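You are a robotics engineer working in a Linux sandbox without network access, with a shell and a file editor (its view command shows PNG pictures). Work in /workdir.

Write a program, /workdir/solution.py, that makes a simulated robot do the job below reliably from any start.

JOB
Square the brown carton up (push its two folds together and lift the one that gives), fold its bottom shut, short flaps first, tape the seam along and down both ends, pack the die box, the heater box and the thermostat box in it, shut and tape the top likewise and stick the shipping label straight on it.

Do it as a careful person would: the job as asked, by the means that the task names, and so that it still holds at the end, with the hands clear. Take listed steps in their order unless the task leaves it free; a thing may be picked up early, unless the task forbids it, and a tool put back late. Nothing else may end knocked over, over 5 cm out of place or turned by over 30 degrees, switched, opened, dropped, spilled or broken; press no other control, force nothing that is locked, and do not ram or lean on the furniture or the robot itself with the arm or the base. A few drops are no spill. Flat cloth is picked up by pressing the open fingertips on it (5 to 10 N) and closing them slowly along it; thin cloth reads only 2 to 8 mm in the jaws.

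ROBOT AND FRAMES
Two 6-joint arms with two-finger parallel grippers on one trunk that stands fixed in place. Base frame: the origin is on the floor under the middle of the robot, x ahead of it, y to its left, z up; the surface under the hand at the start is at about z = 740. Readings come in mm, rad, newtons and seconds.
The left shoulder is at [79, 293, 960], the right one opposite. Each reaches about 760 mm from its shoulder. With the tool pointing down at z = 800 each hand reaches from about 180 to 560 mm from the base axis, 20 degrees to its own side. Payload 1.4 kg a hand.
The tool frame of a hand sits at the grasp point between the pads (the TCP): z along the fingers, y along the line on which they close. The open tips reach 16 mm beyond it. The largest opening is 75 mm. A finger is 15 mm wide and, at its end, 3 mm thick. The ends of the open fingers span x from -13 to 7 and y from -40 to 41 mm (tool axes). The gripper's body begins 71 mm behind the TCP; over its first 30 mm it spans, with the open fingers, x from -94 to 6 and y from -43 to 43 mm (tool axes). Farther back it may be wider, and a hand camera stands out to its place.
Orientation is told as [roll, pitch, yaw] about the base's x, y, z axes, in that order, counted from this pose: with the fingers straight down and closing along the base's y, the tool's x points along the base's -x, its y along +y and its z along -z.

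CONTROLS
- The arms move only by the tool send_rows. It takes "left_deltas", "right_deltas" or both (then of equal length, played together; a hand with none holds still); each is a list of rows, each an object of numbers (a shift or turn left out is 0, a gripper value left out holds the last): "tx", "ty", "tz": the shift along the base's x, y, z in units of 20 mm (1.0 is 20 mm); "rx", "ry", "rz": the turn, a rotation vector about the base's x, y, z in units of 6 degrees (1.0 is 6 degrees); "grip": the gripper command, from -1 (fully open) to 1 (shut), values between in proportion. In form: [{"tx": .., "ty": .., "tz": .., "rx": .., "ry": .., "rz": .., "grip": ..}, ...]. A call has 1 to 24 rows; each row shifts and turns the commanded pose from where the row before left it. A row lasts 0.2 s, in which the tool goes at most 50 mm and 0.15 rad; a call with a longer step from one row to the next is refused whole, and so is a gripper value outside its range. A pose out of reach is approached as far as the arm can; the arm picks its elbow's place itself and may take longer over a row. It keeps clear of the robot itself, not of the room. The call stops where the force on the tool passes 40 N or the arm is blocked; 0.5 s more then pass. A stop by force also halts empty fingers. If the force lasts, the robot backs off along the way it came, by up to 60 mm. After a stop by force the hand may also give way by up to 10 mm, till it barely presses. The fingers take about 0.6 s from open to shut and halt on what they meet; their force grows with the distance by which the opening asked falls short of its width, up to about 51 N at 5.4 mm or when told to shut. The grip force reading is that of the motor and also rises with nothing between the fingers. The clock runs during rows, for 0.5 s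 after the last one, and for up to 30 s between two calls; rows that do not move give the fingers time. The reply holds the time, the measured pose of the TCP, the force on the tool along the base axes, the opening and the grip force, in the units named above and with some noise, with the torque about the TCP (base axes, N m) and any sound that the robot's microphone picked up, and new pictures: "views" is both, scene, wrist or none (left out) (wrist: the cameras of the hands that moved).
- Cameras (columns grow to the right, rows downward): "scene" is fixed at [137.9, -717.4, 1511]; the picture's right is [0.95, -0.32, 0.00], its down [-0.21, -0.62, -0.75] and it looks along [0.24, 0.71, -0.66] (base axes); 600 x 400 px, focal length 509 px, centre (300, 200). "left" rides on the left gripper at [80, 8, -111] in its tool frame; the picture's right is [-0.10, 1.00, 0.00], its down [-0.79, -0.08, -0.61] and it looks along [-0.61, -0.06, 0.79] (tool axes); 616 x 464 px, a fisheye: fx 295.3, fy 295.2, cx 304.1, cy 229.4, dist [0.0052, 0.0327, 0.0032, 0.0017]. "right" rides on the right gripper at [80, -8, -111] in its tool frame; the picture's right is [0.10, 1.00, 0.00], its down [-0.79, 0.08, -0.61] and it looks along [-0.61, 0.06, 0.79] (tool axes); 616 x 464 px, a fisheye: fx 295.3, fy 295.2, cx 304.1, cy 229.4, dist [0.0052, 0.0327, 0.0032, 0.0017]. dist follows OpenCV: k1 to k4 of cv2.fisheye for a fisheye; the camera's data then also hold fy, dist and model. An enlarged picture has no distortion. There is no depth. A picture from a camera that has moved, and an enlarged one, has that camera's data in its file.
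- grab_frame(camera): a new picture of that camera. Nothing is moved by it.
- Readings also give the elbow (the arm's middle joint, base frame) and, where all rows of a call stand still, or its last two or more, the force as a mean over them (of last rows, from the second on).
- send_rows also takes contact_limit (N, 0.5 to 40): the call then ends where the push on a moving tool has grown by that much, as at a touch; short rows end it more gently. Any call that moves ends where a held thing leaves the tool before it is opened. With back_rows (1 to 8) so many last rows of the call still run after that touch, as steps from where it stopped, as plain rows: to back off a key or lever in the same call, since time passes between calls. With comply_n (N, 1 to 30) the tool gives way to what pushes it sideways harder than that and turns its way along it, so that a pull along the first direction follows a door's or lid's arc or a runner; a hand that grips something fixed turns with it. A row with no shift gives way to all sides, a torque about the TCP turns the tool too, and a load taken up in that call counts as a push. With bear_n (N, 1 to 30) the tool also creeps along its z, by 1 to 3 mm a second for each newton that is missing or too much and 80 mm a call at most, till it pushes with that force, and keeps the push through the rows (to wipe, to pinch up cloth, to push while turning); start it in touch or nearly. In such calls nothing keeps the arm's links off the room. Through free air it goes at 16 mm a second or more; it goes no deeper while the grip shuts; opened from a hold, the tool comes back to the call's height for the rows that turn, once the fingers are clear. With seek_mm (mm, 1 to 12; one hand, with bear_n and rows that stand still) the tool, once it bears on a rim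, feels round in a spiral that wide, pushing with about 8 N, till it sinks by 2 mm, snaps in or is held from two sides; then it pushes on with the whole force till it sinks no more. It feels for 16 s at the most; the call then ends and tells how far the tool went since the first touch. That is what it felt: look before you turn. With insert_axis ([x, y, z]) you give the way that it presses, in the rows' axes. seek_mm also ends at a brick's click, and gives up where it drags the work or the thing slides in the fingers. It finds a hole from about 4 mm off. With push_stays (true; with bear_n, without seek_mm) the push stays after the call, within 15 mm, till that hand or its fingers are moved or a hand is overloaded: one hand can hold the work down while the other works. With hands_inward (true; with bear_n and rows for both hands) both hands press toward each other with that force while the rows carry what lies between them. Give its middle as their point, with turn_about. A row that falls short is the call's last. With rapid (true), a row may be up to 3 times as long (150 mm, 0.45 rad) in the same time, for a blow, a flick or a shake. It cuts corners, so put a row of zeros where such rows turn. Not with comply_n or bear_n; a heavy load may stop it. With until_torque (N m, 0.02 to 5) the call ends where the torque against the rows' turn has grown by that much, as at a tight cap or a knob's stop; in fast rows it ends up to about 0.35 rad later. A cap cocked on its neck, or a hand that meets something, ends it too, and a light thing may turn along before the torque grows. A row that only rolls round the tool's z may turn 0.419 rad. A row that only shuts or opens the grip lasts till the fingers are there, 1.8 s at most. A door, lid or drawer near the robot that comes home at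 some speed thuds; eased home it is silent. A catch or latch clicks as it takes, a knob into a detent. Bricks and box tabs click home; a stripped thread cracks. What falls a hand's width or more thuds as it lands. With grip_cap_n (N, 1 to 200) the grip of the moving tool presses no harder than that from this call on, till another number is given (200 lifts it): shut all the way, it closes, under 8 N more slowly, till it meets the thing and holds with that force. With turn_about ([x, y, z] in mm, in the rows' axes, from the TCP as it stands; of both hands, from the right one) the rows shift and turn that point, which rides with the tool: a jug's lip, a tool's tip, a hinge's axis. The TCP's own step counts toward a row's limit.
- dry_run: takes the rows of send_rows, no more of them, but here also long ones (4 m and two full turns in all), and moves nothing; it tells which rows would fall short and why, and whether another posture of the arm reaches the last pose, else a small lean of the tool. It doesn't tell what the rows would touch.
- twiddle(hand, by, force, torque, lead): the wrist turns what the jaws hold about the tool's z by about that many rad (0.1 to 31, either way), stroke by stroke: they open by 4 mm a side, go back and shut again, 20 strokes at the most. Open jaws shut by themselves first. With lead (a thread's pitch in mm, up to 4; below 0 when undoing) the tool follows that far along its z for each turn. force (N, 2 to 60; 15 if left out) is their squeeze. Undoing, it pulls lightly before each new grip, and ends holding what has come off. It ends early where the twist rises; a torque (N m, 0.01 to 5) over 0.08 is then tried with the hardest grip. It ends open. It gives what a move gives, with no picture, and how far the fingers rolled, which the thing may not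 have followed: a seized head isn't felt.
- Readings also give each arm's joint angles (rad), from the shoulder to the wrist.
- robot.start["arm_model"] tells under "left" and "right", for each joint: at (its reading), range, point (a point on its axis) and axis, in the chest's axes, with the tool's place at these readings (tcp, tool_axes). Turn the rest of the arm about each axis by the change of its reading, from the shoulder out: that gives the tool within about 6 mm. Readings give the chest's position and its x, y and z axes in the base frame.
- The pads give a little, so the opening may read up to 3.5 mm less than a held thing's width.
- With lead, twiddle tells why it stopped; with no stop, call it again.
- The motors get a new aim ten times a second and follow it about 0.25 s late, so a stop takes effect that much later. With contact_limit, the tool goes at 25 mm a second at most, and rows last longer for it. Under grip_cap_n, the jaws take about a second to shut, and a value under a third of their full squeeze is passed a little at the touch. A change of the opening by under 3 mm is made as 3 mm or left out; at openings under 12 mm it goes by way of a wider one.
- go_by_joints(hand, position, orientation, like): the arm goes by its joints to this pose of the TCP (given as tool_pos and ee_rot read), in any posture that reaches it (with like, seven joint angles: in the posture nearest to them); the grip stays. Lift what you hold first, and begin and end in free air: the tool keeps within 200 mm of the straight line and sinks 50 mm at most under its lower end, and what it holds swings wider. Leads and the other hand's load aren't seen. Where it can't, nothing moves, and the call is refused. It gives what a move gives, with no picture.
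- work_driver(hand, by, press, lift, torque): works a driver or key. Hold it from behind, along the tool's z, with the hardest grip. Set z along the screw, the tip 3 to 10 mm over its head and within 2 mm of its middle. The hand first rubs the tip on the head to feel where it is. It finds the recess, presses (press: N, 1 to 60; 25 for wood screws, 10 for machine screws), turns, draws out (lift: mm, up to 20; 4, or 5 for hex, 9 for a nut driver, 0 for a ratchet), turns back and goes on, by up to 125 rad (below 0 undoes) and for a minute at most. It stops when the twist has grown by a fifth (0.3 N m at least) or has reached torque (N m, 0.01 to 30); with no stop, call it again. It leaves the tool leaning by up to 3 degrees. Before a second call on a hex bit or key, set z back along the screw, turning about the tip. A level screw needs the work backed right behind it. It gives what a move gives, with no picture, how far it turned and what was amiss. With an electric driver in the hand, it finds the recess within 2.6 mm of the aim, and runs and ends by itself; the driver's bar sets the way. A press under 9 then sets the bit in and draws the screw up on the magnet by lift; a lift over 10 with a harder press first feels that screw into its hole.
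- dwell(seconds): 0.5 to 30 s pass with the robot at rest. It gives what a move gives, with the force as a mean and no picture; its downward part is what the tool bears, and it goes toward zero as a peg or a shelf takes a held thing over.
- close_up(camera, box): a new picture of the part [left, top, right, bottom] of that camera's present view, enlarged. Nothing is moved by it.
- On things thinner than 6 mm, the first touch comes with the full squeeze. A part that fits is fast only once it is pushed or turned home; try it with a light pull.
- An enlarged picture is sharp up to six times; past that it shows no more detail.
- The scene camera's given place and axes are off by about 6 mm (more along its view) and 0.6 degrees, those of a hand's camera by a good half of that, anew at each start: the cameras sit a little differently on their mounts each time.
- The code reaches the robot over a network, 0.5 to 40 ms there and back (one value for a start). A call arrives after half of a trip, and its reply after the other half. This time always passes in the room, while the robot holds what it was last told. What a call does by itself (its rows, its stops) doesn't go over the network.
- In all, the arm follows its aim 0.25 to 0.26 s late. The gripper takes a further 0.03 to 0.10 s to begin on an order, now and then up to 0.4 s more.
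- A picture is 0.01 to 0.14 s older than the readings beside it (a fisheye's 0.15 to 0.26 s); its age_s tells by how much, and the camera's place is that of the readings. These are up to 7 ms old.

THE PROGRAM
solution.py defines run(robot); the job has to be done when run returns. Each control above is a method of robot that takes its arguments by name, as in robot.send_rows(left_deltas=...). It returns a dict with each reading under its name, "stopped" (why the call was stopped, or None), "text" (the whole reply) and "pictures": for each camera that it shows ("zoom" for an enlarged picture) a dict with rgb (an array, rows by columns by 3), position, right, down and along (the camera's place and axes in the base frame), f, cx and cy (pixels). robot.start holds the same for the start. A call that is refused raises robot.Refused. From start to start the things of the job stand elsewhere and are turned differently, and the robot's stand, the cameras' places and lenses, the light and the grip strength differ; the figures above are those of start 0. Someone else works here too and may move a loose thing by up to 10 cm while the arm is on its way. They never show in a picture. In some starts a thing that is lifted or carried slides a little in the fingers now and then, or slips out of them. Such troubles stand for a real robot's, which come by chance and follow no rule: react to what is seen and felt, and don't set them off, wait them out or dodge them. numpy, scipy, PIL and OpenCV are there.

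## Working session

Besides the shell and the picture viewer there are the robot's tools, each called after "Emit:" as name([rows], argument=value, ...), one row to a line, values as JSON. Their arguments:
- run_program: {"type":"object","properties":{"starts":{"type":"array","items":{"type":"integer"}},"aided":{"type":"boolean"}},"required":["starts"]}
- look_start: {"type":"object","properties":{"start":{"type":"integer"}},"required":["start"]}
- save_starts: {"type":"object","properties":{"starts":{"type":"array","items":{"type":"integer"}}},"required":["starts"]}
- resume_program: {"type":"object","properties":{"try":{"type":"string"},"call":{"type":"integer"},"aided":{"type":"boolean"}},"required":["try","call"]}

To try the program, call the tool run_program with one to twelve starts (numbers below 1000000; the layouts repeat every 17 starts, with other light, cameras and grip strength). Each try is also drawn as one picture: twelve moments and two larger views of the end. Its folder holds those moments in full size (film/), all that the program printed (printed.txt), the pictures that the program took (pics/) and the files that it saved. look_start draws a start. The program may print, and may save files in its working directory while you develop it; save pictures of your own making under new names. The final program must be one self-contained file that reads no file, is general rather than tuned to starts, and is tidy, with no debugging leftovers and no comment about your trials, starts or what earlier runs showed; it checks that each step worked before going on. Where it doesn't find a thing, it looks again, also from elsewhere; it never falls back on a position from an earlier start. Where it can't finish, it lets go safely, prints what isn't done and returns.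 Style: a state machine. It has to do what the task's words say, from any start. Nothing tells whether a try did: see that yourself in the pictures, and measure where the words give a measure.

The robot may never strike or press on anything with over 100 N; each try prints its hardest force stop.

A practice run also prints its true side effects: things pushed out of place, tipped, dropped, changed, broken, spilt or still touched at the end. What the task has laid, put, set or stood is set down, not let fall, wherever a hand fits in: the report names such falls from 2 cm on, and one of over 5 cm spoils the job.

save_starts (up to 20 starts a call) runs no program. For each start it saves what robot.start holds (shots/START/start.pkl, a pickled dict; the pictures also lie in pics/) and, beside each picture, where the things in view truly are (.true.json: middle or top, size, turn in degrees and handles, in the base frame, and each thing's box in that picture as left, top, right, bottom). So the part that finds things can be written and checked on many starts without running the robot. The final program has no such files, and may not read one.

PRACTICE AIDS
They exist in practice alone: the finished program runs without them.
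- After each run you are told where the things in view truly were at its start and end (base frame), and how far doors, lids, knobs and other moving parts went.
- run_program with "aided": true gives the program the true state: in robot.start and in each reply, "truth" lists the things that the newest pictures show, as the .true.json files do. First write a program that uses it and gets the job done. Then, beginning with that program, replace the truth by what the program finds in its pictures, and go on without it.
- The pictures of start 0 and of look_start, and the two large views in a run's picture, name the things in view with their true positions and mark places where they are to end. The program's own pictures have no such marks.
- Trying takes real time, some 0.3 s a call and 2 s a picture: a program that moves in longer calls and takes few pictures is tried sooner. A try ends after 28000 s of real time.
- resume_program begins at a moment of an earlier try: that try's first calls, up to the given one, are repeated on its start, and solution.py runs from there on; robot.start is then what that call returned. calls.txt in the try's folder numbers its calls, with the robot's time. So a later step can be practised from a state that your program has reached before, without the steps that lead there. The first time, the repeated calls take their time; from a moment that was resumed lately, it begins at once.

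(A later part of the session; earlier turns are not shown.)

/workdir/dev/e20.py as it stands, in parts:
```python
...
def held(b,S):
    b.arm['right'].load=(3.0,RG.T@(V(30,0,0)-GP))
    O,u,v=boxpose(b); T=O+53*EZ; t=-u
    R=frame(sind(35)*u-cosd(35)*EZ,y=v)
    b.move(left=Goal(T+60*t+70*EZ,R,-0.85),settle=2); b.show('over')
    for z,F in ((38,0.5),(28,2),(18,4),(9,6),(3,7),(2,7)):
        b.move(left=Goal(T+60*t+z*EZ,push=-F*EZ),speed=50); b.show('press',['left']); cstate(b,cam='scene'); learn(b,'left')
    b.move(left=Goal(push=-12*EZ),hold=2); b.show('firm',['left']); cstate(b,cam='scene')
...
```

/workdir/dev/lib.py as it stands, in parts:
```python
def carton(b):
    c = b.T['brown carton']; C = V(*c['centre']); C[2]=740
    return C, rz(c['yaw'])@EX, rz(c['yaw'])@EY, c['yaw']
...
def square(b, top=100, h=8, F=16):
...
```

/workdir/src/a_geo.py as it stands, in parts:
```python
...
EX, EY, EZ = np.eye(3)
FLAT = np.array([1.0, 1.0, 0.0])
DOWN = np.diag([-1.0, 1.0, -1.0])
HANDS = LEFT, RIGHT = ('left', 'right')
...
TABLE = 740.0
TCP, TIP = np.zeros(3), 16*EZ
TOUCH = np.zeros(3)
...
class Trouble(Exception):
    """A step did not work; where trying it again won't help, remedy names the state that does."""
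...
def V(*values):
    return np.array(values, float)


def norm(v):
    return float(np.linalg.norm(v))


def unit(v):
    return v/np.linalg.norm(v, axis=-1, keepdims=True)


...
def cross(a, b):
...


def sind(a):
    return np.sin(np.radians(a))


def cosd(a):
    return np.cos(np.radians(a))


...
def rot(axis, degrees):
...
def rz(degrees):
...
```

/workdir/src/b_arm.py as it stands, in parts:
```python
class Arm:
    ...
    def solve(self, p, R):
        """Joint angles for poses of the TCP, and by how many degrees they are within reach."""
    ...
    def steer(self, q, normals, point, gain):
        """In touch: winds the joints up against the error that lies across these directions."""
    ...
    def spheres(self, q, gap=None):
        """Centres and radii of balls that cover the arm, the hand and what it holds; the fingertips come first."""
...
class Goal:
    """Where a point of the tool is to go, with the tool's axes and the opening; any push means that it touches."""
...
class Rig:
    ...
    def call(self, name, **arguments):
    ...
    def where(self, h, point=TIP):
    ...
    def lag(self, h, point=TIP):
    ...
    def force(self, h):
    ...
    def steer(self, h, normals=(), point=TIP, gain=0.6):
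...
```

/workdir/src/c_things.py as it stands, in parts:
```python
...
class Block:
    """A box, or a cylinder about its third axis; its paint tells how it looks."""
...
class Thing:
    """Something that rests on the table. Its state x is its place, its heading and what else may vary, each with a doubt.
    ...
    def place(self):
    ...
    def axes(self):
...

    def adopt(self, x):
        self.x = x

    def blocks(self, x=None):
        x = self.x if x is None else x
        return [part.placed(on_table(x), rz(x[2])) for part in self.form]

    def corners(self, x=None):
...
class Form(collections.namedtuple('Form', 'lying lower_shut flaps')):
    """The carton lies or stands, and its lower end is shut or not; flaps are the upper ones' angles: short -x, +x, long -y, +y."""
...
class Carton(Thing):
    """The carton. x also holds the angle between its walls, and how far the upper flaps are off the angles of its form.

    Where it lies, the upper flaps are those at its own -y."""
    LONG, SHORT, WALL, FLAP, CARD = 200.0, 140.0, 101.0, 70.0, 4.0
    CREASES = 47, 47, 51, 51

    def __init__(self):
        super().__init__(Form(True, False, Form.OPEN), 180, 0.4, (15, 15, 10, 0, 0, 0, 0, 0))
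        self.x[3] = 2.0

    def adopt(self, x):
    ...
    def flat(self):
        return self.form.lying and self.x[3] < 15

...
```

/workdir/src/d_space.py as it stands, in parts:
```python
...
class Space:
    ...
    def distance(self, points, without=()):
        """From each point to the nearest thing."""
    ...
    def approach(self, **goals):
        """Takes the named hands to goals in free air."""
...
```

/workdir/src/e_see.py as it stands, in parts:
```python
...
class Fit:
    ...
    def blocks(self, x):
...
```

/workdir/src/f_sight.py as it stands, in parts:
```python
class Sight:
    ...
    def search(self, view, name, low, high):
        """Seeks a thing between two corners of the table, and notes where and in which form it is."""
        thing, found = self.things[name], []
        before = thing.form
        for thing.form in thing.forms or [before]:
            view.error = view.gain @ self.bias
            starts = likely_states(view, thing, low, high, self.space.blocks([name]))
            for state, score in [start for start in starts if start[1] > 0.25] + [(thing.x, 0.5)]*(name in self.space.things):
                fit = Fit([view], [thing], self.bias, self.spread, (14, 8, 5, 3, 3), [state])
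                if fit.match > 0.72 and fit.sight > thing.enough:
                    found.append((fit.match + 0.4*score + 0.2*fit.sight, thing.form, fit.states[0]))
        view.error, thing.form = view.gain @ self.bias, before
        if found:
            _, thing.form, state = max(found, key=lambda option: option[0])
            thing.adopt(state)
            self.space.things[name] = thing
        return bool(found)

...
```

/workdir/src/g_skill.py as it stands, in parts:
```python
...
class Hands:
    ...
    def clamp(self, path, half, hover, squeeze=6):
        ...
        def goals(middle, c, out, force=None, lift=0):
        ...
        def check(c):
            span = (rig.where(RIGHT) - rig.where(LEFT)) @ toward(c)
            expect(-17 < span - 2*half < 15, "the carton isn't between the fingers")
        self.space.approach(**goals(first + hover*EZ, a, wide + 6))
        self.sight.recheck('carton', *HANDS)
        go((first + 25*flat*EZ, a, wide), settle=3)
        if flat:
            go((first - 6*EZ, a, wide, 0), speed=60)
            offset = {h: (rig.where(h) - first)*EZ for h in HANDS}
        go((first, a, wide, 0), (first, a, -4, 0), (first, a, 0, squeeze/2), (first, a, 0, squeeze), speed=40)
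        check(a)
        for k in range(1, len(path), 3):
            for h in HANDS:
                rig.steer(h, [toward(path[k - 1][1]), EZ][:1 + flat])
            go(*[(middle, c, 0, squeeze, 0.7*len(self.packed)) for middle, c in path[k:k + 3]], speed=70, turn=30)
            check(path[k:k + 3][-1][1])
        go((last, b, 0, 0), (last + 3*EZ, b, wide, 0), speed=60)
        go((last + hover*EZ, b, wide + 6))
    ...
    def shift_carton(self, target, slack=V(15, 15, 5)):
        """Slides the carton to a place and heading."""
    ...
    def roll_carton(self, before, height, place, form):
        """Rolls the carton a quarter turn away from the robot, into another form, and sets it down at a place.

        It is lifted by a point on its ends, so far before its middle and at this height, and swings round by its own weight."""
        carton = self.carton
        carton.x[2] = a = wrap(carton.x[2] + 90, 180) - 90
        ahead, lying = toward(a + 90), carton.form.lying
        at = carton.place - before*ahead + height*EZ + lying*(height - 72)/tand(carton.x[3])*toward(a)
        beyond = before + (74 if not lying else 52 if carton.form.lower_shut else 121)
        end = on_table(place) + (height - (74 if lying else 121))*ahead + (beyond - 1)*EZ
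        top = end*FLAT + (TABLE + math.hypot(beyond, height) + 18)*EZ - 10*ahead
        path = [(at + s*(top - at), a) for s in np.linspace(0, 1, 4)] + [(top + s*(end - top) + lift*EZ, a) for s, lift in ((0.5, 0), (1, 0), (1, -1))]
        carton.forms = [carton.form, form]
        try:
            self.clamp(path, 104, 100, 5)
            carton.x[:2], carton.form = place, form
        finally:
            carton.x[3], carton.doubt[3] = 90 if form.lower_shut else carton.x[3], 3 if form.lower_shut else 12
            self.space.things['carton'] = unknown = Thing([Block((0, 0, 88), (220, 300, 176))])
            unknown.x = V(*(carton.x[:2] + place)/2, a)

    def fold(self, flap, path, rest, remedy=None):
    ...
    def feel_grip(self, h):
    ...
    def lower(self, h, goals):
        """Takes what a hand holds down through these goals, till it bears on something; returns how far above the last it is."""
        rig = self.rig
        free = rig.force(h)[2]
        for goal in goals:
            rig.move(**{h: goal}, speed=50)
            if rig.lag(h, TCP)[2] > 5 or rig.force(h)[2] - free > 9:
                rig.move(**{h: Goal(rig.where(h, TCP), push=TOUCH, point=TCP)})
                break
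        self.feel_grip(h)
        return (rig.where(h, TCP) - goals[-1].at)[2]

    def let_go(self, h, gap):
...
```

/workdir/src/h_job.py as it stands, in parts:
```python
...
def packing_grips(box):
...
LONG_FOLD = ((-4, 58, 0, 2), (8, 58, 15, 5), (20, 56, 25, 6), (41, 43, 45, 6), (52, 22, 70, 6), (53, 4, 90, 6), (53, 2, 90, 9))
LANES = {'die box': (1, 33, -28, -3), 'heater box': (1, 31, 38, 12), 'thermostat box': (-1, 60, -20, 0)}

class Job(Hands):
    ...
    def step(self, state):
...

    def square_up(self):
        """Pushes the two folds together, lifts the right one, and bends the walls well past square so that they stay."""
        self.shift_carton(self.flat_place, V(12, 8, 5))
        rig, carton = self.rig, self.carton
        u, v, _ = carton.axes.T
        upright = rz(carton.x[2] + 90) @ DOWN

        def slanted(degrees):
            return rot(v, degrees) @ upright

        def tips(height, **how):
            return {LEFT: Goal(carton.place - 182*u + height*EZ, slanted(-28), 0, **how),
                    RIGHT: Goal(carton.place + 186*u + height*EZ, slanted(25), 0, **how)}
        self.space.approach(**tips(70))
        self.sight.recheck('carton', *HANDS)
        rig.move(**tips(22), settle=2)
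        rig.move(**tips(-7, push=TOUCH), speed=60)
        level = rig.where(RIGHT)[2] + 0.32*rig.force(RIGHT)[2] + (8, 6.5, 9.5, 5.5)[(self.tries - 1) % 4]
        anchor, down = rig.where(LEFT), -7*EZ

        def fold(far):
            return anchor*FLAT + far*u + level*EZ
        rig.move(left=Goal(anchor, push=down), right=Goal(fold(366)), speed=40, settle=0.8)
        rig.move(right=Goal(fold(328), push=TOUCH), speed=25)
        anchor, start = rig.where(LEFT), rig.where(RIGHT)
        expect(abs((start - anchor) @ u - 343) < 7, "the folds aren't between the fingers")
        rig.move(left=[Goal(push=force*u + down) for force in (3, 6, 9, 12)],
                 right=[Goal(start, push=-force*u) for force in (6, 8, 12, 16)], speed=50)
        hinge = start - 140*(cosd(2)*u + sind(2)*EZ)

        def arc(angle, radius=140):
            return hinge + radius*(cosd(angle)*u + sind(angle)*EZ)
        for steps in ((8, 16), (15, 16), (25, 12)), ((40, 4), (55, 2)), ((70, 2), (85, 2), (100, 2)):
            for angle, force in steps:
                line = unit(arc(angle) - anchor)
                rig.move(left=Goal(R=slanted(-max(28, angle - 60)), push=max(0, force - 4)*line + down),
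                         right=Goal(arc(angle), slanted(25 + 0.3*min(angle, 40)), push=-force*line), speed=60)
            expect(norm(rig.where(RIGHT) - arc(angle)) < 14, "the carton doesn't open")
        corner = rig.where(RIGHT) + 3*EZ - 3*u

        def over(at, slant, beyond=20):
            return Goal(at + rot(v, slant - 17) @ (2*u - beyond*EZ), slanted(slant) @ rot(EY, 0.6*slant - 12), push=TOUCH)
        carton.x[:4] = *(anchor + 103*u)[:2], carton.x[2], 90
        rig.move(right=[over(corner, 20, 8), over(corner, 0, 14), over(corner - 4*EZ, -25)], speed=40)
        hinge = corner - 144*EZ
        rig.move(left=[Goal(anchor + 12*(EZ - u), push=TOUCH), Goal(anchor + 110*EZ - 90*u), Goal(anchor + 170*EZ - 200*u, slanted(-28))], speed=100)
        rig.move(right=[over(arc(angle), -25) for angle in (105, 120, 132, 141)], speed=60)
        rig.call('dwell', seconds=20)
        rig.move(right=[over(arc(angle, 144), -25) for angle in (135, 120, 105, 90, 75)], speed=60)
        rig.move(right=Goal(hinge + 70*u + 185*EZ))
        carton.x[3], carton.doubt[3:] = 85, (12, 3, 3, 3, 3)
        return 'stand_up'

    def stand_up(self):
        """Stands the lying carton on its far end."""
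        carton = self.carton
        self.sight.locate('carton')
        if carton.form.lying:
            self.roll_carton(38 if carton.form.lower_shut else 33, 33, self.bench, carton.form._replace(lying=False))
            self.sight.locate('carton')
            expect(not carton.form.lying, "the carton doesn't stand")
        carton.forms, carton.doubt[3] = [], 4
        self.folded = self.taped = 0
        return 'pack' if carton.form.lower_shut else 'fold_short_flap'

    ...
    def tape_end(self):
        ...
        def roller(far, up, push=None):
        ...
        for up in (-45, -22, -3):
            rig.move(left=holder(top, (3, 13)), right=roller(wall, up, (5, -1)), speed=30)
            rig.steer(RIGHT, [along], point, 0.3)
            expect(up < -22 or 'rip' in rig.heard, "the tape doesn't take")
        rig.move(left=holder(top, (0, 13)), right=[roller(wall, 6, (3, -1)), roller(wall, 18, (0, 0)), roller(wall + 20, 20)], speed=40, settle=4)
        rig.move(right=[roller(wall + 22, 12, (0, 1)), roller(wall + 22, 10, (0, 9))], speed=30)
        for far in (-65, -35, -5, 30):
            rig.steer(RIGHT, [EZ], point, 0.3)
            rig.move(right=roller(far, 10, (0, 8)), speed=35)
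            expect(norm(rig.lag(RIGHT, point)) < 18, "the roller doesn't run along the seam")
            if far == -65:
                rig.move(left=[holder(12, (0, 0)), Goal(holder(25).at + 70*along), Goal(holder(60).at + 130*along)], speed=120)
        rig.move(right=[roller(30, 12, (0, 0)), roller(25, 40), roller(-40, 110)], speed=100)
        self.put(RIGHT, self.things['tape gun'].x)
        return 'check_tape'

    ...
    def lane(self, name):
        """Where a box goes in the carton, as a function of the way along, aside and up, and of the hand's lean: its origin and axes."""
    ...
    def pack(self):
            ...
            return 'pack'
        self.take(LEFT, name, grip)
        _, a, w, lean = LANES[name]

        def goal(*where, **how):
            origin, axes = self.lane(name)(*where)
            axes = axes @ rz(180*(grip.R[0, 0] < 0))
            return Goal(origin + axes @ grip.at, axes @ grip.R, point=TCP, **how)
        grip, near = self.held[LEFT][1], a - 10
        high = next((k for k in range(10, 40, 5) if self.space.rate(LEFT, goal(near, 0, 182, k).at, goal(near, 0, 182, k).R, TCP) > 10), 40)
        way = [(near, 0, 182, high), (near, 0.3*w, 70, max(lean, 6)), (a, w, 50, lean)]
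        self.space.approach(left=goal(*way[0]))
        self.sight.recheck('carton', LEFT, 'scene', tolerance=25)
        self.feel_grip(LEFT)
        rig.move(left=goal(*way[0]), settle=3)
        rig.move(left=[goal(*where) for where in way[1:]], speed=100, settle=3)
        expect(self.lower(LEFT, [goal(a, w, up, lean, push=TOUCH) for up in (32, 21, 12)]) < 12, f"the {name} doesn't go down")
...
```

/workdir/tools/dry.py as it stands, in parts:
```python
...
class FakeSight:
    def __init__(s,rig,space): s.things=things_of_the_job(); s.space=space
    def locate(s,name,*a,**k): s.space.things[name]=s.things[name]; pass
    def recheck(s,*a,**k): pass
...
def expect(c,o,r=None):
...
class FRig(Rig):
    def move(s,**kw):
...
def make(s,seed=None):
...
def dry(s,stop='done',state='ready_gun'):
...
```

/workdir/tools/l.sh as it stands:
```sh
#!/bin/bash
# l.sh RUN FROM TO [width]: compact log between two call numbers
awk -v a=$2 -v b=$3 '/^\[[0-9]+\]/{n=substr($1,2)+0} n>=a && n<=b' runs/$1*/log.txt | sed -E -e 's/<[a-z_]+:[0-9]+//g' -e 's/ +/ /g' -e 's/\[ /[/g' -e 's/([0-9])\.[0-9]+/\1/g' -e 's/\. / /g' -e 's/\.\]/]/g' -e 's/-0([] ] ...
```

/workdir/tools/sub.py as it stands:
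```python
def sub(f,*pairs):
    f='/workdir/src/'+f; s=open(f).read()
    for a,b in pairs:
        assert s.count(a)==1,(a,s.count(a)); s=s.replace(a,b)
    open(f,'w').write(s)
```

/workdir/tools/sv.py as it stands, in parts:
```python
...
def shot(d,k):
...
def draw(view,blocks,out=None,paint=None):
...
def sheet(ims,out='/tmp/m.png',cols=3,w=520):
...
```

```bash
cd /workdir && n=$(grep -m1 "=== pack" runs/075_start2/log.txt | awk '{print $4}'); tools/l.sh 075_start2 $n 540 130 | grep -E "pack:|lower|let_go|RECHECK|TROUBLE|grasp.*g(4|5)|pic.*(left|scene)" | awk '/pic#/{p=$0;next} /RECHECK carton/{print substr(p,1,50)} {print}' | tail -42; ls runs/075_start2/film
```

```text
[456] pic#113 left C[327,-117,792]y85t90 fb=90 lb=
 RECHECK carton x=[397 -120 -95 91 0 0 0 0] err=[-1 1 0] m0 s0 n239
 RECHECK die box x=[590 107 -48] err=[-1 3 0] m1 s1 n61
[483] t740 grasp:1380 MARGIN-1 | l [596 103 756] e[2 0 -4] r0 F[5 0 3] g51
[488] t748 lower:1416 | l [543 161 786] e[2 0 6] r1 F[0 1 -2] g51
[489] t750 lower:1418 | l [544 161 794] e[1 0 8] r0 F[-5 2 -3] g51
[490] t751 let_go:1427 | l [549 166 781] e[2 0 11] r1 F[-3 1 0] g75
 RECHECK die box x=[544 165 60] err=[-3 4 0] m1 s1 n60
[504] t772 grasp:1380 | l [554 177 762] e[1 -2 -2 ] r1 F[-3 0 4] g52
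[506] t777 pack:1865 | l [414 -35 953] e[-4 0 2 ] r1 F[0 1 -2] g52
[508] pic#126 scene C[342,-12,792]y42t90 fb=90 kb=
 RECHECK carton x=[392 -62 -138 91 0 0 0 0] err=[0 2 0] m0 s0 n205
[510] t779 pack:1868 | l [413 -36 969] e[0 -1 2] r1 F[1 0 -2] g52
[511] t782 pack:1869 | l [408 -15 836] e[1 -1 1] r1 F[-4 3 -3] g52
[512] t783 lower:1416 | l [409 -15 817] e[1 -1 0] r1 F[0 -1 -2] g52
[513] t784 lower:1416 | l [408 -16 807] e[1 -1 0] r1 F[0 0 -1] g52
[514] t785 lower:1416 | l [410 -18 800] e[2 -4 3 ] r1 F[-1 -1 -2] g52
[515] t787 let_go:1427 | l [413 -15 784] e[3 -4 2] r1 F[0 0 1] g59
[516] t789 pack:1873 | l [415 -34 971] e[2 0 4] r1 F[0 1 -2] g59
 RECHECK heater box x=[337 175 -16] err=[-6 4 0] m1 s1 n59
[525] t803 grasp:1380 | l [322 179 758] e[0 0 -1] r1 F[1 0 5] g45
[528] t811 pack:1865 | l [416 -34 949] e[0 0 1] r1 F[-1 3 -2] g45
[530] pic#132 scene C[341,-10,792]y41t90 fb=90 kb=
 RECHECK carton x=[390 -61 -139 91 0 0 0 0] err=[0 2 0] m0 s0 n200
[531] t812 pack:1868 | l [410 -35 963] e[0 0 0] r0 F[-2 4 -3] g45
[533] t816 pack:1869 | l [443 -56 829] e[0 0 -1 ] r1 F[-3 4 -1] g45
[534] t817 lower:1416 | l [442 -57 813] e[0 0 0] r0 F[-1 0 0] g45
[535] t818 lower:1416 | l [443 -57 806] e[0 -1 5 ] r1 F[-1 0 2] g45
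[536] t819 lower:1416 | l [445 -59 803] e[2 -2 11 ] r1 F[-2 2 3] g45
[537] t820 lower:1418 | l [445 -59 809] e[0 0 5] r0 F[-2 3 -2] g45
TROUBLE the heater box doesn't go down ['pack:1870', 'expect:29']
00_0s.png
01_26s.png
02_62s.png
03_86s.png
04_146s.png
05_182s.png
06_270s.png
07_338s.png
08_465s.png
09_581s.png
10_759s.png
11_820s.png
```

```bash
cd /workdir && cat > /tmp/t.py <<'E'
exec(open('tools/sv.py').read())
d='runs/075_start2'; ims=[]
for k in (128,131):
    job,view=shot(d,k); ims.append(draw(view,job.carton.blocks()))
im=np.array(Image.open(d+'/film.png').convert('RGB')); print(im.shape)
ims.append(im[600:,20:620].copy()); ims.append(im[600:,660:1260].copy())
sheet(ims,cols=2,w=700)
E
python3 /tmp/t.py; grep -E "^\[(51[7-9]|52[0-2])\]|LOCATE" runs/075_start2/log.txt | tail -8 | cut -c1-140
```

```text
(1000, 1280, 3)
[517] pic#127 scene C[341,-10,792]y41t90 fb=90 kb=90 lw=88 rb=90
   LOCATE carton x=[ 391.  -61. -138.   91.    0.    0.    0.    0.] err=[1.1 2.1 0.4]
[518] pic#128 scene C[341,-10,792]y41t90 fb=90 kb=90 lw=88 rb=90
[519] t794 peek:1105<locate:1129<pack:1850 | l [332 178 926] e[ 2.6 -1.1 2.9] r1 F[ 3 -2 1] g59
[520] pic#129 left C[341,-10,792]y41t90 fb=90 kb=90 lw=88 rb=90
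   LOCATE heater box x=[342. 172. -15.] err=[-1.5  2.   1.2]
[521] t796 grasp:1376<take:1393<pack:1855 | l [339 173 824] e[-4.1 1.6 -3 ] r1 F[-2 1 -1] g68
[522] pic#130 left C[341,-10,792]y41t90 fb=90 kb=90 lb=90 rb=90
```

View /tmp/m.png

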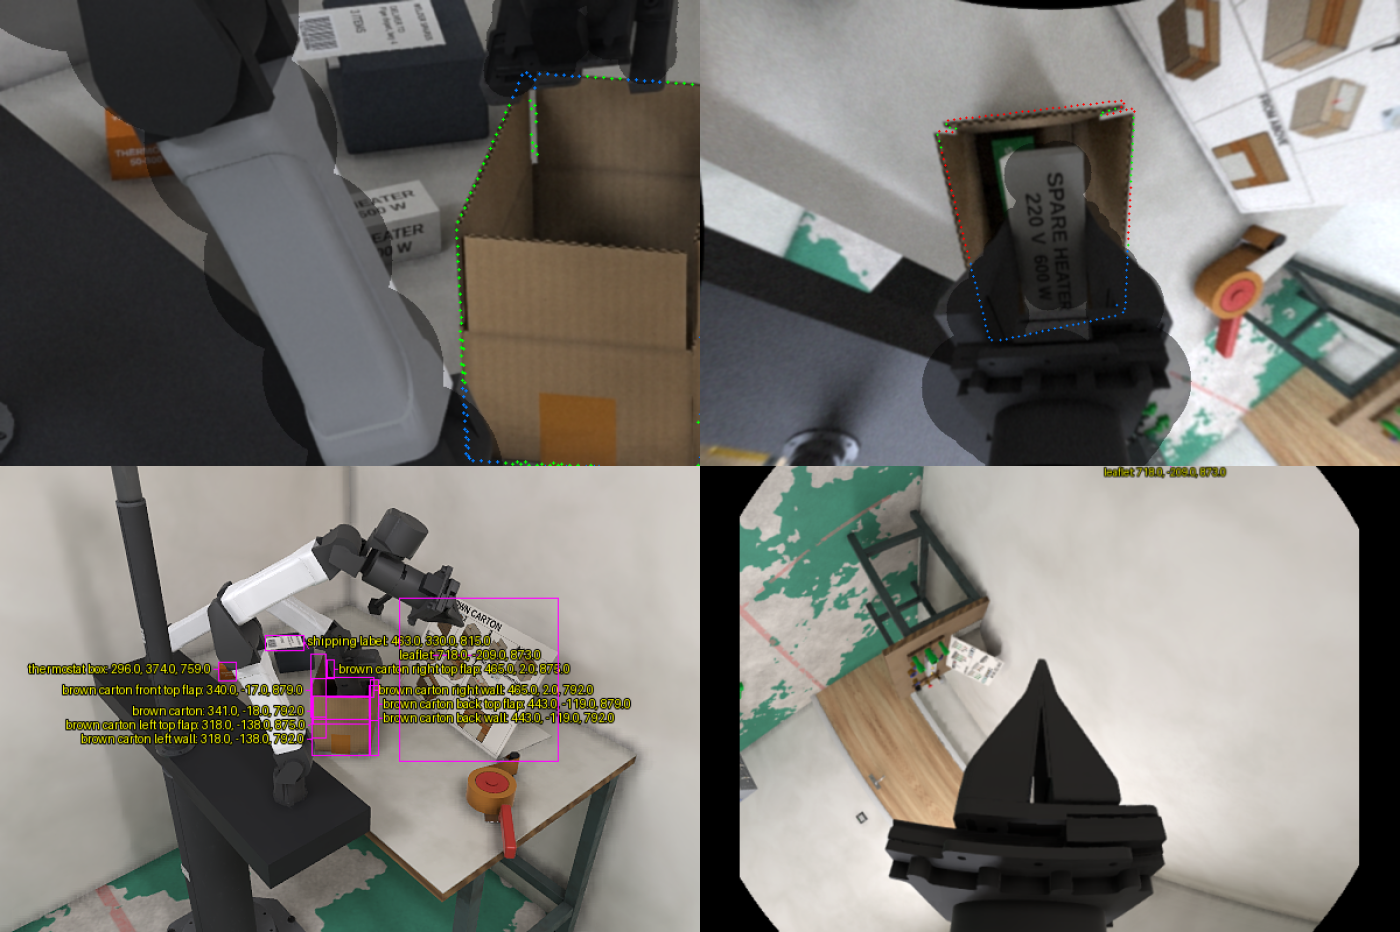

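```bash
cd /workdir && cat > /tmp/t.py <<'E'
exec(open('tools/dry.py').read().rsplit("if __name__",1)[0])
J=make(7); c=J.carton; c.form=Form(False,True,Form.OPEN); c.x[:4]=380,-72,-137,91
arm=J.rig.arm[LEFT]
def test(name,a,w,lean,up=12):
    box=J.things[name]; grip=packing_grips(box)[0]
    o,ax=J.lane(name)(a,w,up,lean); q,m=arm.solve(o+ax@grip.at,ax@grip.R)
    cs,r=arm.spheres(q,grip.width+7); d=np.min([b.distance(cs)-r for b in c.blocks()],0)
    return f'{name[:3]} a{a} w{w} l{lean}: ik{m:.0f} fing{d[:26].min():.0f} body{d[26:36].min():.0f} cam{d[36:41].min():.0f} links{d[41:].min():.0f}'
for name,opts in (('heater box',[(a,w,l) for a in (31,36) for w,l in ((38,12),(42,15),(44,18))]),('die box',[(a,w,l) for a in (33,39) for w,l in ((-18,0),(-20,-4),(-24,-8))]),('thermostat box',[(a,w,l) for a in (60,64) for w,l in ((-20,0),(-10,0),(-20,-4))])):
    for o in opts: print(test(name,*o))
E
python3 /tmp/t.py
```

```text
hea a31 w38 l12: ik35 fing-5 body9 cam2 links6
hea a31 w42 l15: ik35 fing-5 body11 cam0 links8
hea a31 w44 l18: ik35 fing-3 body14 cam-2 links10
hea a36 w38 l12: ik35 fing-5 body9 cam2 links7
hea a36 w42 l15: ik35 fing-5 body11 cam0 links8
hea a36 w44 l18: ik35 fing-3 body14 cam-2 links10
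die a33 w-18 l0: ik29 fing-3 body9 cam10 links4
die a33 w-20 l-4: ik21 fing1 body14 cam10 links-6
die a33 w-24 l-8: ik13 fing2 body17 cam8 links-13
die a39 w-18 l0: ik29 fing-3 body9 cam10 links4
die a39 w-20 l-4: ik22 fing1 body14 cam10 links-6
die a39 w-24 l-8: ik13 fing2 body17 cam9 links-13
the a60 w-20 l0: ik29 fing-2 body7 cam10 links6
the a60 w-10 l0: ik29 fing8 body17 cam10 links0
the a60 w-20 l-4: ik25 fing3 body14 cam10 links-6
the a64 w-20 l0: ik28 fing-2 body7 cam12 links6
the a64 w-10 l0: ik28 fing8 body17 cam12 links0
the a64 w-20 l-4: ik25 fing3 body14 cam12 links-5
```

```bash
cd /workdir && for r in 075_start2 075_start11; do echo "-- $r"; grep -A1 -E "roll_carton" runs/$r/log.txt | grep -v "^--" | sed -E -e 's/<[a-z_]+:[0-9]+//g' -e 's/ +/ /g' -e 's/\[ /[/g' -e 's/([0-9])\.[0-9]+/\1/g' -e 's/\. / /g' -e 's/\.\]/]/g' -e 's/-0([] ])/0\1/g' -e 's/ g0//g' | awk '/pic#/{printf " %s %s %s\n",$2,$4,$NF; next} {printf "%s", substr($0,1,105)}' | cut -c1-170 | awk '!s[$1]++' | head -9; done
```

```text
-- 075_start2
[76] t141 clamp:1236 | l [349 81 875] e[0 1 1] r1 F[3 1 1] pic#19 C[387,-45,742]y-88t0 lw=82
[78] t144 clamp:1236 | r [358 -181 866] e[-2 -1 -6] r1 F[0 0 1] pic#20 C[387,-45,742]y-88t0 lw=82
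[83] t147 clamp:1238 | l [351 72 773] e[1 -1 0] r1 F[1 1 -1] | r [363 -173 773] e[2 0 0] r1 F[0 0 0] pic#23 C[387,-45,742]y-88t0 lw=82
[84] t147 clamp:1238 | l [351 72 773] e[1 -1 0] r1 F[1 1 -1] | r [363 -173 773] e[2 0 0] r1 F[0 0 0] pic#24 C[387,-45,742]y-88t0 lw=82
[86] t149 clamp:1242 | l [354 55 774] e[3 0 0] r1 F[1 4 -1] | r [358 -155 772] e[-1 -1 0] r0 F[2 -4 -2] pic#25 C[387,-47,742]y-88t0 lw=81
[88] t152 clamp:1247 | l [338 -24 913] e[-6 0 -2] r1 F[0 5 -2] | r [357 -230 919] e[3 1 4 ] r1 F[1 -4 -2] pic#26 C[318,-130,884]y-80t99 lw=79
[90] t154 clamp:1247 | l [356 -31 897] e[1 -8 5] r2 F[-1 3 1] | r [361 -223 895] e[-2 7 2] r2 F[0 -3 1] pic#27 C[345,-131,861]y-75t90 lw=66
[92] t155 clamp:1249 | l [355 -5 897] e[1 -1 2] r0 F[3 -2 0] | r [363 -248 896] e[-1 2 1 ] r1 F[-1 1 -1] pic#28 C[345,-131,861]y-75t90 lw=67
[94] t157 clamp:1250 | l [352 1 995] e[-1 -2 3 ] r1 F[0 -1 -2] | r [366 -256 996] e[1 0 3] r1 F[0 1 0] pic#29 C[345,-131,861]y-75t90 lw=67
-- 075_start11
[105] t192 clamp:1236 | l [348 50 874] e[1 0 1] r0 F[4 0 1] | r [360 -209 869] e[-3 0 -3] r2 F[0 0 2] pic#24 C[387,-71,742]y-86t0 lw=81
[110] t194 clamp:1238 | l [352 42 776] e[4 -2 2] r1 F[-2 1 0] pic#27 C[387,-71,742]y-86t0 lw=81
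[112] t196 clamp:1238 | l [349 43 775] e[1 -1 1] r0 F[0 1 1] pic#28 C[387,-71,742]y-86t0 lw=81
[113] t196 clamp:1238 | l [349 43 775] e[1 -1 1] r0 F[0 1 1] | r [364 -202 773] e[1 1 0] r1 F[1 -1 1] pic#29 C[387,-71,742]y-86t0 lw=81
[115] t198 clamp:1242 | l [347 24 775] e[-1 0 1] r0 F[1 2 0] | r [363 -182 774] e[1 1 1 ] r1 F[1 -3 -2] pic#30 C[388,-71,742]y-86t0 lw=81
[117] t201 clamp:1247 | l [326 -26 912] e[-1 -1 -3 ] r1 F[0 4 -2] | r [343 -230 917] e[2 1 2 ] r1 F[1 -3  pic#31 C[299,-129,885]y-80t98 lw=80
[119] t203 clamp:1247 | l [335 -27 896] e[-2 -3 4] r1 F[-2 5 2] | r [353 -230 892] e[2 1 0] r1 F[0 -6 0] pic#32 C[312,-126,863]y-80t90 lw=76
[121] t204 clamp:1249 | l [338 -6 897] e[2 -1 2] r0 F[3 -2 -1] | r [350 -250 894] e[-2 1 -1] r1 F[-2 1 0] pic#33 C[312,-125,861]y-80t90 lw=76
[123] t206 clamp:1250 | l [335 0 995] e[0 -2 3] r1 F[0 0 -2] | r [356 -257 995] e[3 0 2] r2 F[0 0 -2] pic#34 C[312,-125,861]y-80t90 lw=76
```

```bash
cd /workdir && cat > /tmp/p.py <<'E'
exec(open('tools/sub.py').read())
s=open('src/h_job.py').read()
a=s.index('    def square_up(self):'); b=s.index('    def stand_up(self):')
s=s[:a]+'''    def square_up(self):
        """Opens the carton, unless it shows to be open."""
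        carton = self.carton
        self.sight.locate('carton')
        carton.skews = ()
        if carton.x[3] > 70:
            return 'stand_up'
        if carton.x[3] < 9:
            carton.x[3], carton.doubt[3] = 2, 0
            self.shift_carton(self.flat_place, V(12, 8, 5))
        u, v, _ = carton.axes.T

        def slanted(degrees):
            return rot(v, degrees) @ rz(carton.x[2] + 90) @ DOWN
        anchor, hinge = self.touch_folds(u, slanted)
        try:
            self.lift_fold(anchor, hinge, u, slanted)
            self.overbend(anchor, hinge, u, slanted)
        finally:
            carton.x[:2], carton.skews, carton.doubt[3] = (anchor + 103*u)[:2], (85, 58, 30, 2), 12
            self.lose_sight(carton.place + 30*u, (320, 250, 150))
        return 'square_up'

    def touch_folds(self, u, slanted):
        """Plants the left fingers behind the left fold and sets the right ones to the right fold, at just its height.

        Returns where the left ones are, and the crease about which the right ones then swing."""
        rig, carton = self.rig, self.carton
        half, rise = 100 + 70*cosd(carton.x[3]), 140*(sind(carton.x[3]) - sind(2))

        def tips(height, **how):
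            return {LEFT: Goal(carton.place - (half + 12)*u + height*EZ, slanted(-28), 0, **how),
                    RIGHT: Goal(carton.place + (half + 16)*u + (height + rise)*EZ, slanted(25), 0, **how)}
        self.space.approach(**tips(70))
        self.sight.recheck('carton', *HANDS)
        rig.move(**tips(22), settle=2)
        rig.move(**tips(-7, push=TOUCH), speed=60)
        level = rig.where(RIGHT)[2] + 0.32*rig.force(RIGHT)[2] + (8, 9.5, 7, 10.5)[(self.tries - 1) % 4] if carton.flat else TABLE + rise
        foot, aim = rig.where(LEFT)*FLAT, level
        rig.move(left=Goal(rig.where(LEFT), push=-7*EZ))
        for _ in range(4):
            rig.move(right=Goal(foot + (2*half + 26)*u + aim*EZ), speed=40, settle=0.8)
            rig.move(right=Goal(foot + (2*half - 12)*u + aim*EZ, push=TOUCH), speed=25)
            anchor, start = rig.where(LEFT), rig.where(RIGHT)
            if abs(level - start[2]) < 1.6 or not carton.flat:
                break
            aim += 0.8*(level - start[2])
        expect(abs((start - anchor) @ u - 2*half - 2) < 8 or not carton.flat, "the folds aren't between the fingers")
        return anchor, start - 140*(cosd(carton.x[3])*u + sind(carton.x[3])*EZ)

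    def lift_fold(self, anchor, hinge, u, slanted):
        """Pushes the folds together and lifts the right one, till the walls are past square."""
        rig, skew = self.rig, self.carton.x[3]

        def push(angle, force):
            at = hinge + 140*(cosd(angle)*u + sind(angle)*EZ)
            line = unit(at - anchor)
            return (Goal(R=slanted(-max(28, angle - 60)), push=max(0, force - 4)*line - 7*EZ),
                    Goal(at, slanted(25 + 0.3*min(angle, 40)), push=-force*line))

        def go(*steps):
            for left, right in (push(*step) for step in steps if step[0] >= skew):
                rig.move(left=left, right=right, speed=60)
            return norm(rig.where(RIGHT) - rig.where(LEFT))
        if self.carton.flat:
            span = go((skew, 8), (skew, 16))
            if span - go((8, 16), (15, 16), (25, 12)) < 2.5:
                go((12, 12), (skew, 8), (skew, 0))
                raise Trouble("the carton doesn't open")
        go((25, 5), (40, 4), (55, 2), (70, 2), (85, 2), (100, 2))
        expect(norm(rig.lag(RIGHT)) < 25, "the fold doesn't rise")

    def overbend(self, anchor, hinge, u, slanted):
        """Hooks the right fingers over the raised fold and holds the walls well past square, so that they stay up."""
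        rig, corner = self.rig, hinge + 140*(cosd(100)*u + sind(100)*EZ) + 3*(EZ - u)

        def over(at, slant, beyond=20):
            return Goal(at + rot(cross(EZ, u), slant - 17) @ (2*u - beyond*EZ), slanted(slant) @ rot(EY, 0.6*slant - 12), push=TOUCH)

        def swing(radius, *angles):
            rig.move(right=[over(corner - 144*EZ + radius*(cosd(a)*u + sind(a)*EZ), -25) for a in angles], speed=60)
        rig.move(right=[over(corner, 20, 8), over(corner, 0, 14), over(corner - 4*EZ, -25)], speed=40)
        rig.move(left=[Goal(anchor + 12*(EZ - u), push=TOUCH), Goal(anchor + 110*EZ - 90*u), Goal(anchor + 170*EZ - 200*u, slanted(-28))], speed=100)
        swing(140, 105, 120, 132, 141)
        rig.call('dwell', seconds=20)
        swing(144, 135, 120, 105, 90, 75)
        rig.move(right=Goal(corner + 70*u + 41*EZ))

'''+s[b:]
open('src/h_job.py','w').write(s)
sub('h_job.py',
("LANES = {'die box': (1, 33, -28, -3), 'heater box': (1, 31, 38, 12), 'thermostat box': (-1, 60, -20, 0)}","LANES = {'die box': (1, 42, 44, 16), 'heater box': (1, 40, -22, 0), 'thermostat box': (-1, 65, -15, 0)}"),
("self.held[LEFT][1], a - 10","self.held[LEFT][1], a - 15"),
("rig.move(right=roller(far, 10, (0, 8)), speed=35)","rig.move(right=roller(far, 10, (1.5, 8)), speed=35)"),
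("""expect(norm(rig.lag(RIGHT, point)) < 18, "the roller""","""expect(norm(rig.lag(RIGHT, point)) < 32, "the roller"""),
("""        carton.forms, carton.doubt[3] = [], 4
""","""        carton.forms, carton.doubt[3:] = [], (4, 3, 3, 3, 3)
"""))
sub('c_things.py',
("""        self.x[3] = 2.0
""","""        self.x[3], self.skews = 2.0, ()

    def variants(self):
        return [(form, np.concatenate([x[:3], [skew], x[4:]])) for form, x in super().variants() for skew in self.skews or [x[3]]]
"""),
("""    def adopt(self, x):
        self.x = x

""","""    def adopt(self, x):
        self.x = x

    def variants(self):
        return [(form, self.x) for form in self.forms or [self.form]]

"""),
("""    Where it lies, the upper flaps are those at its own -y.""","""    Where it lies, the upper flaps are those at its own -y. Where the angle between the walls is in doubt, skews lists some."""),
("return self.form.lying and self.x[3] < 15","return self.form.lying and self.x[3] < 9"))
sub('f_sight.py',
("""        before = thing.form
        for thing.form in thing.forms or [before]:""","""        before = thing.form, thing.x
        for thing.form, thing.x in thing.variants():"""),
("view.error, thing.form = view.gain @ self.bias, before","view.error, (thing.form, thing.x) = view.gain @ self.bias, before"))
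sub('g_skill.py',
("expect(-17 < span - 2*half < 15,","expect(-25 < span - 2*half < 15,"),
("go((first, a, wide, 0), (first, a, -4, 0), (first, a, 0, squeeze/2), (first, a, 0, squeeze), speed=40)",
 "go((first, a, wide, 0), (first, a, -4, 0, -flat), (first, a, 0, squeeze/2, -3*flat), (first, a, 0, squeeze, -3*flat), speed=40)"),
("""            self.space.things['carton'] = unknown = Thing([Block((0, 0, 88), (220, 300, 176))])
            unknown.x = V(*(carton.x[:2] + place)/2, a)
""","""            self.lose_sight((carton.x[:2] + place)/2, (220, 300, 176))

    def lose_sight(self, place, size):
        \"\"\"Till the carton is seen again, the arms keep out of all the room that it may take up.\"\"\"
        self.space.things['carton'] = unknown = Thing([Block((0, 0, size[2]/2), size)])
        unknown.x = V(*place[:2], self.carton.x[2])
"""),
("""        for goal in goals:
            rig.move(**{h: goal}, speed=50)
            if rig.lag(h, TCP)[2] > 5 or rig.force(h)[2] - free > 9:
                rig.move(**{h: Goal(rig.where(h, TCP), push=TOUCH, point=TCP)})
                break
        self.feel_grip(h)
        return (rig.where(h, TCP) - goals[-1].at)[2]
""","""        for k, goal in enumerate(goals + goals[-1:]*3):
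            if k >= len(goals):
                if rig.lag(h, TCP)[2] < 4:
                    break
                rig.steer(h, [EX, EY], TCP, 0.8)
            rig.move(**{h: goal}, speed=50)
            if rig.force(h)[2] - free > 9 and rig.lag(h, TCP)[2] > 3:
                break
        self.feel_grip(h)
        return (rig.where(h, TCP) - goals[-1].at)[2]
"""))
E
python3 /tmp/p.py; sed -i 's/def locate(s,name,\*a,\*\*k): s.space.things\[name\]=s.things\[name\]; pass/def locate(s,name,*a,**k):\n        t=s.space.things[name]=s.things[name]\n        if getattr(t,"skews",0): t.x[3]=85/' tools/dry.py; python3 tools/dry.py 0 2>&1 | cut -c1-700
```

```text
multiprocessing.pool.RemoteTraceback: 
"""
Traceback (most recent call last):
  File "/workdir/tools/dry.py", line 47, in dry
    try: new=getattr(J,state)()
             ~~~~~~~~~~~~~~~~^^
  File "<string>", line 216, in square_up
  File "<string>", line 135, in shift_carton
  File "<string>", line 78, in clamp
TypeError: The numpy boolean negative, the `-` operator, is not supported, use the `~` operator or the logical_not function instead.
"""

The above exception was the direct cause of the following exception:

Traceback (most recent call last):
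  File "/workdir/tools/dry.py", line 57, in <module>
    for o,p in Pool(2).imap(dry,ss): print(o); P+=p
               ~~~~~~~~~~~~^^^^^^^^
TypeError: The numpy boolean negative, the `-` operator, is not supported, use the `~` operator or the logical_not function instead.
```

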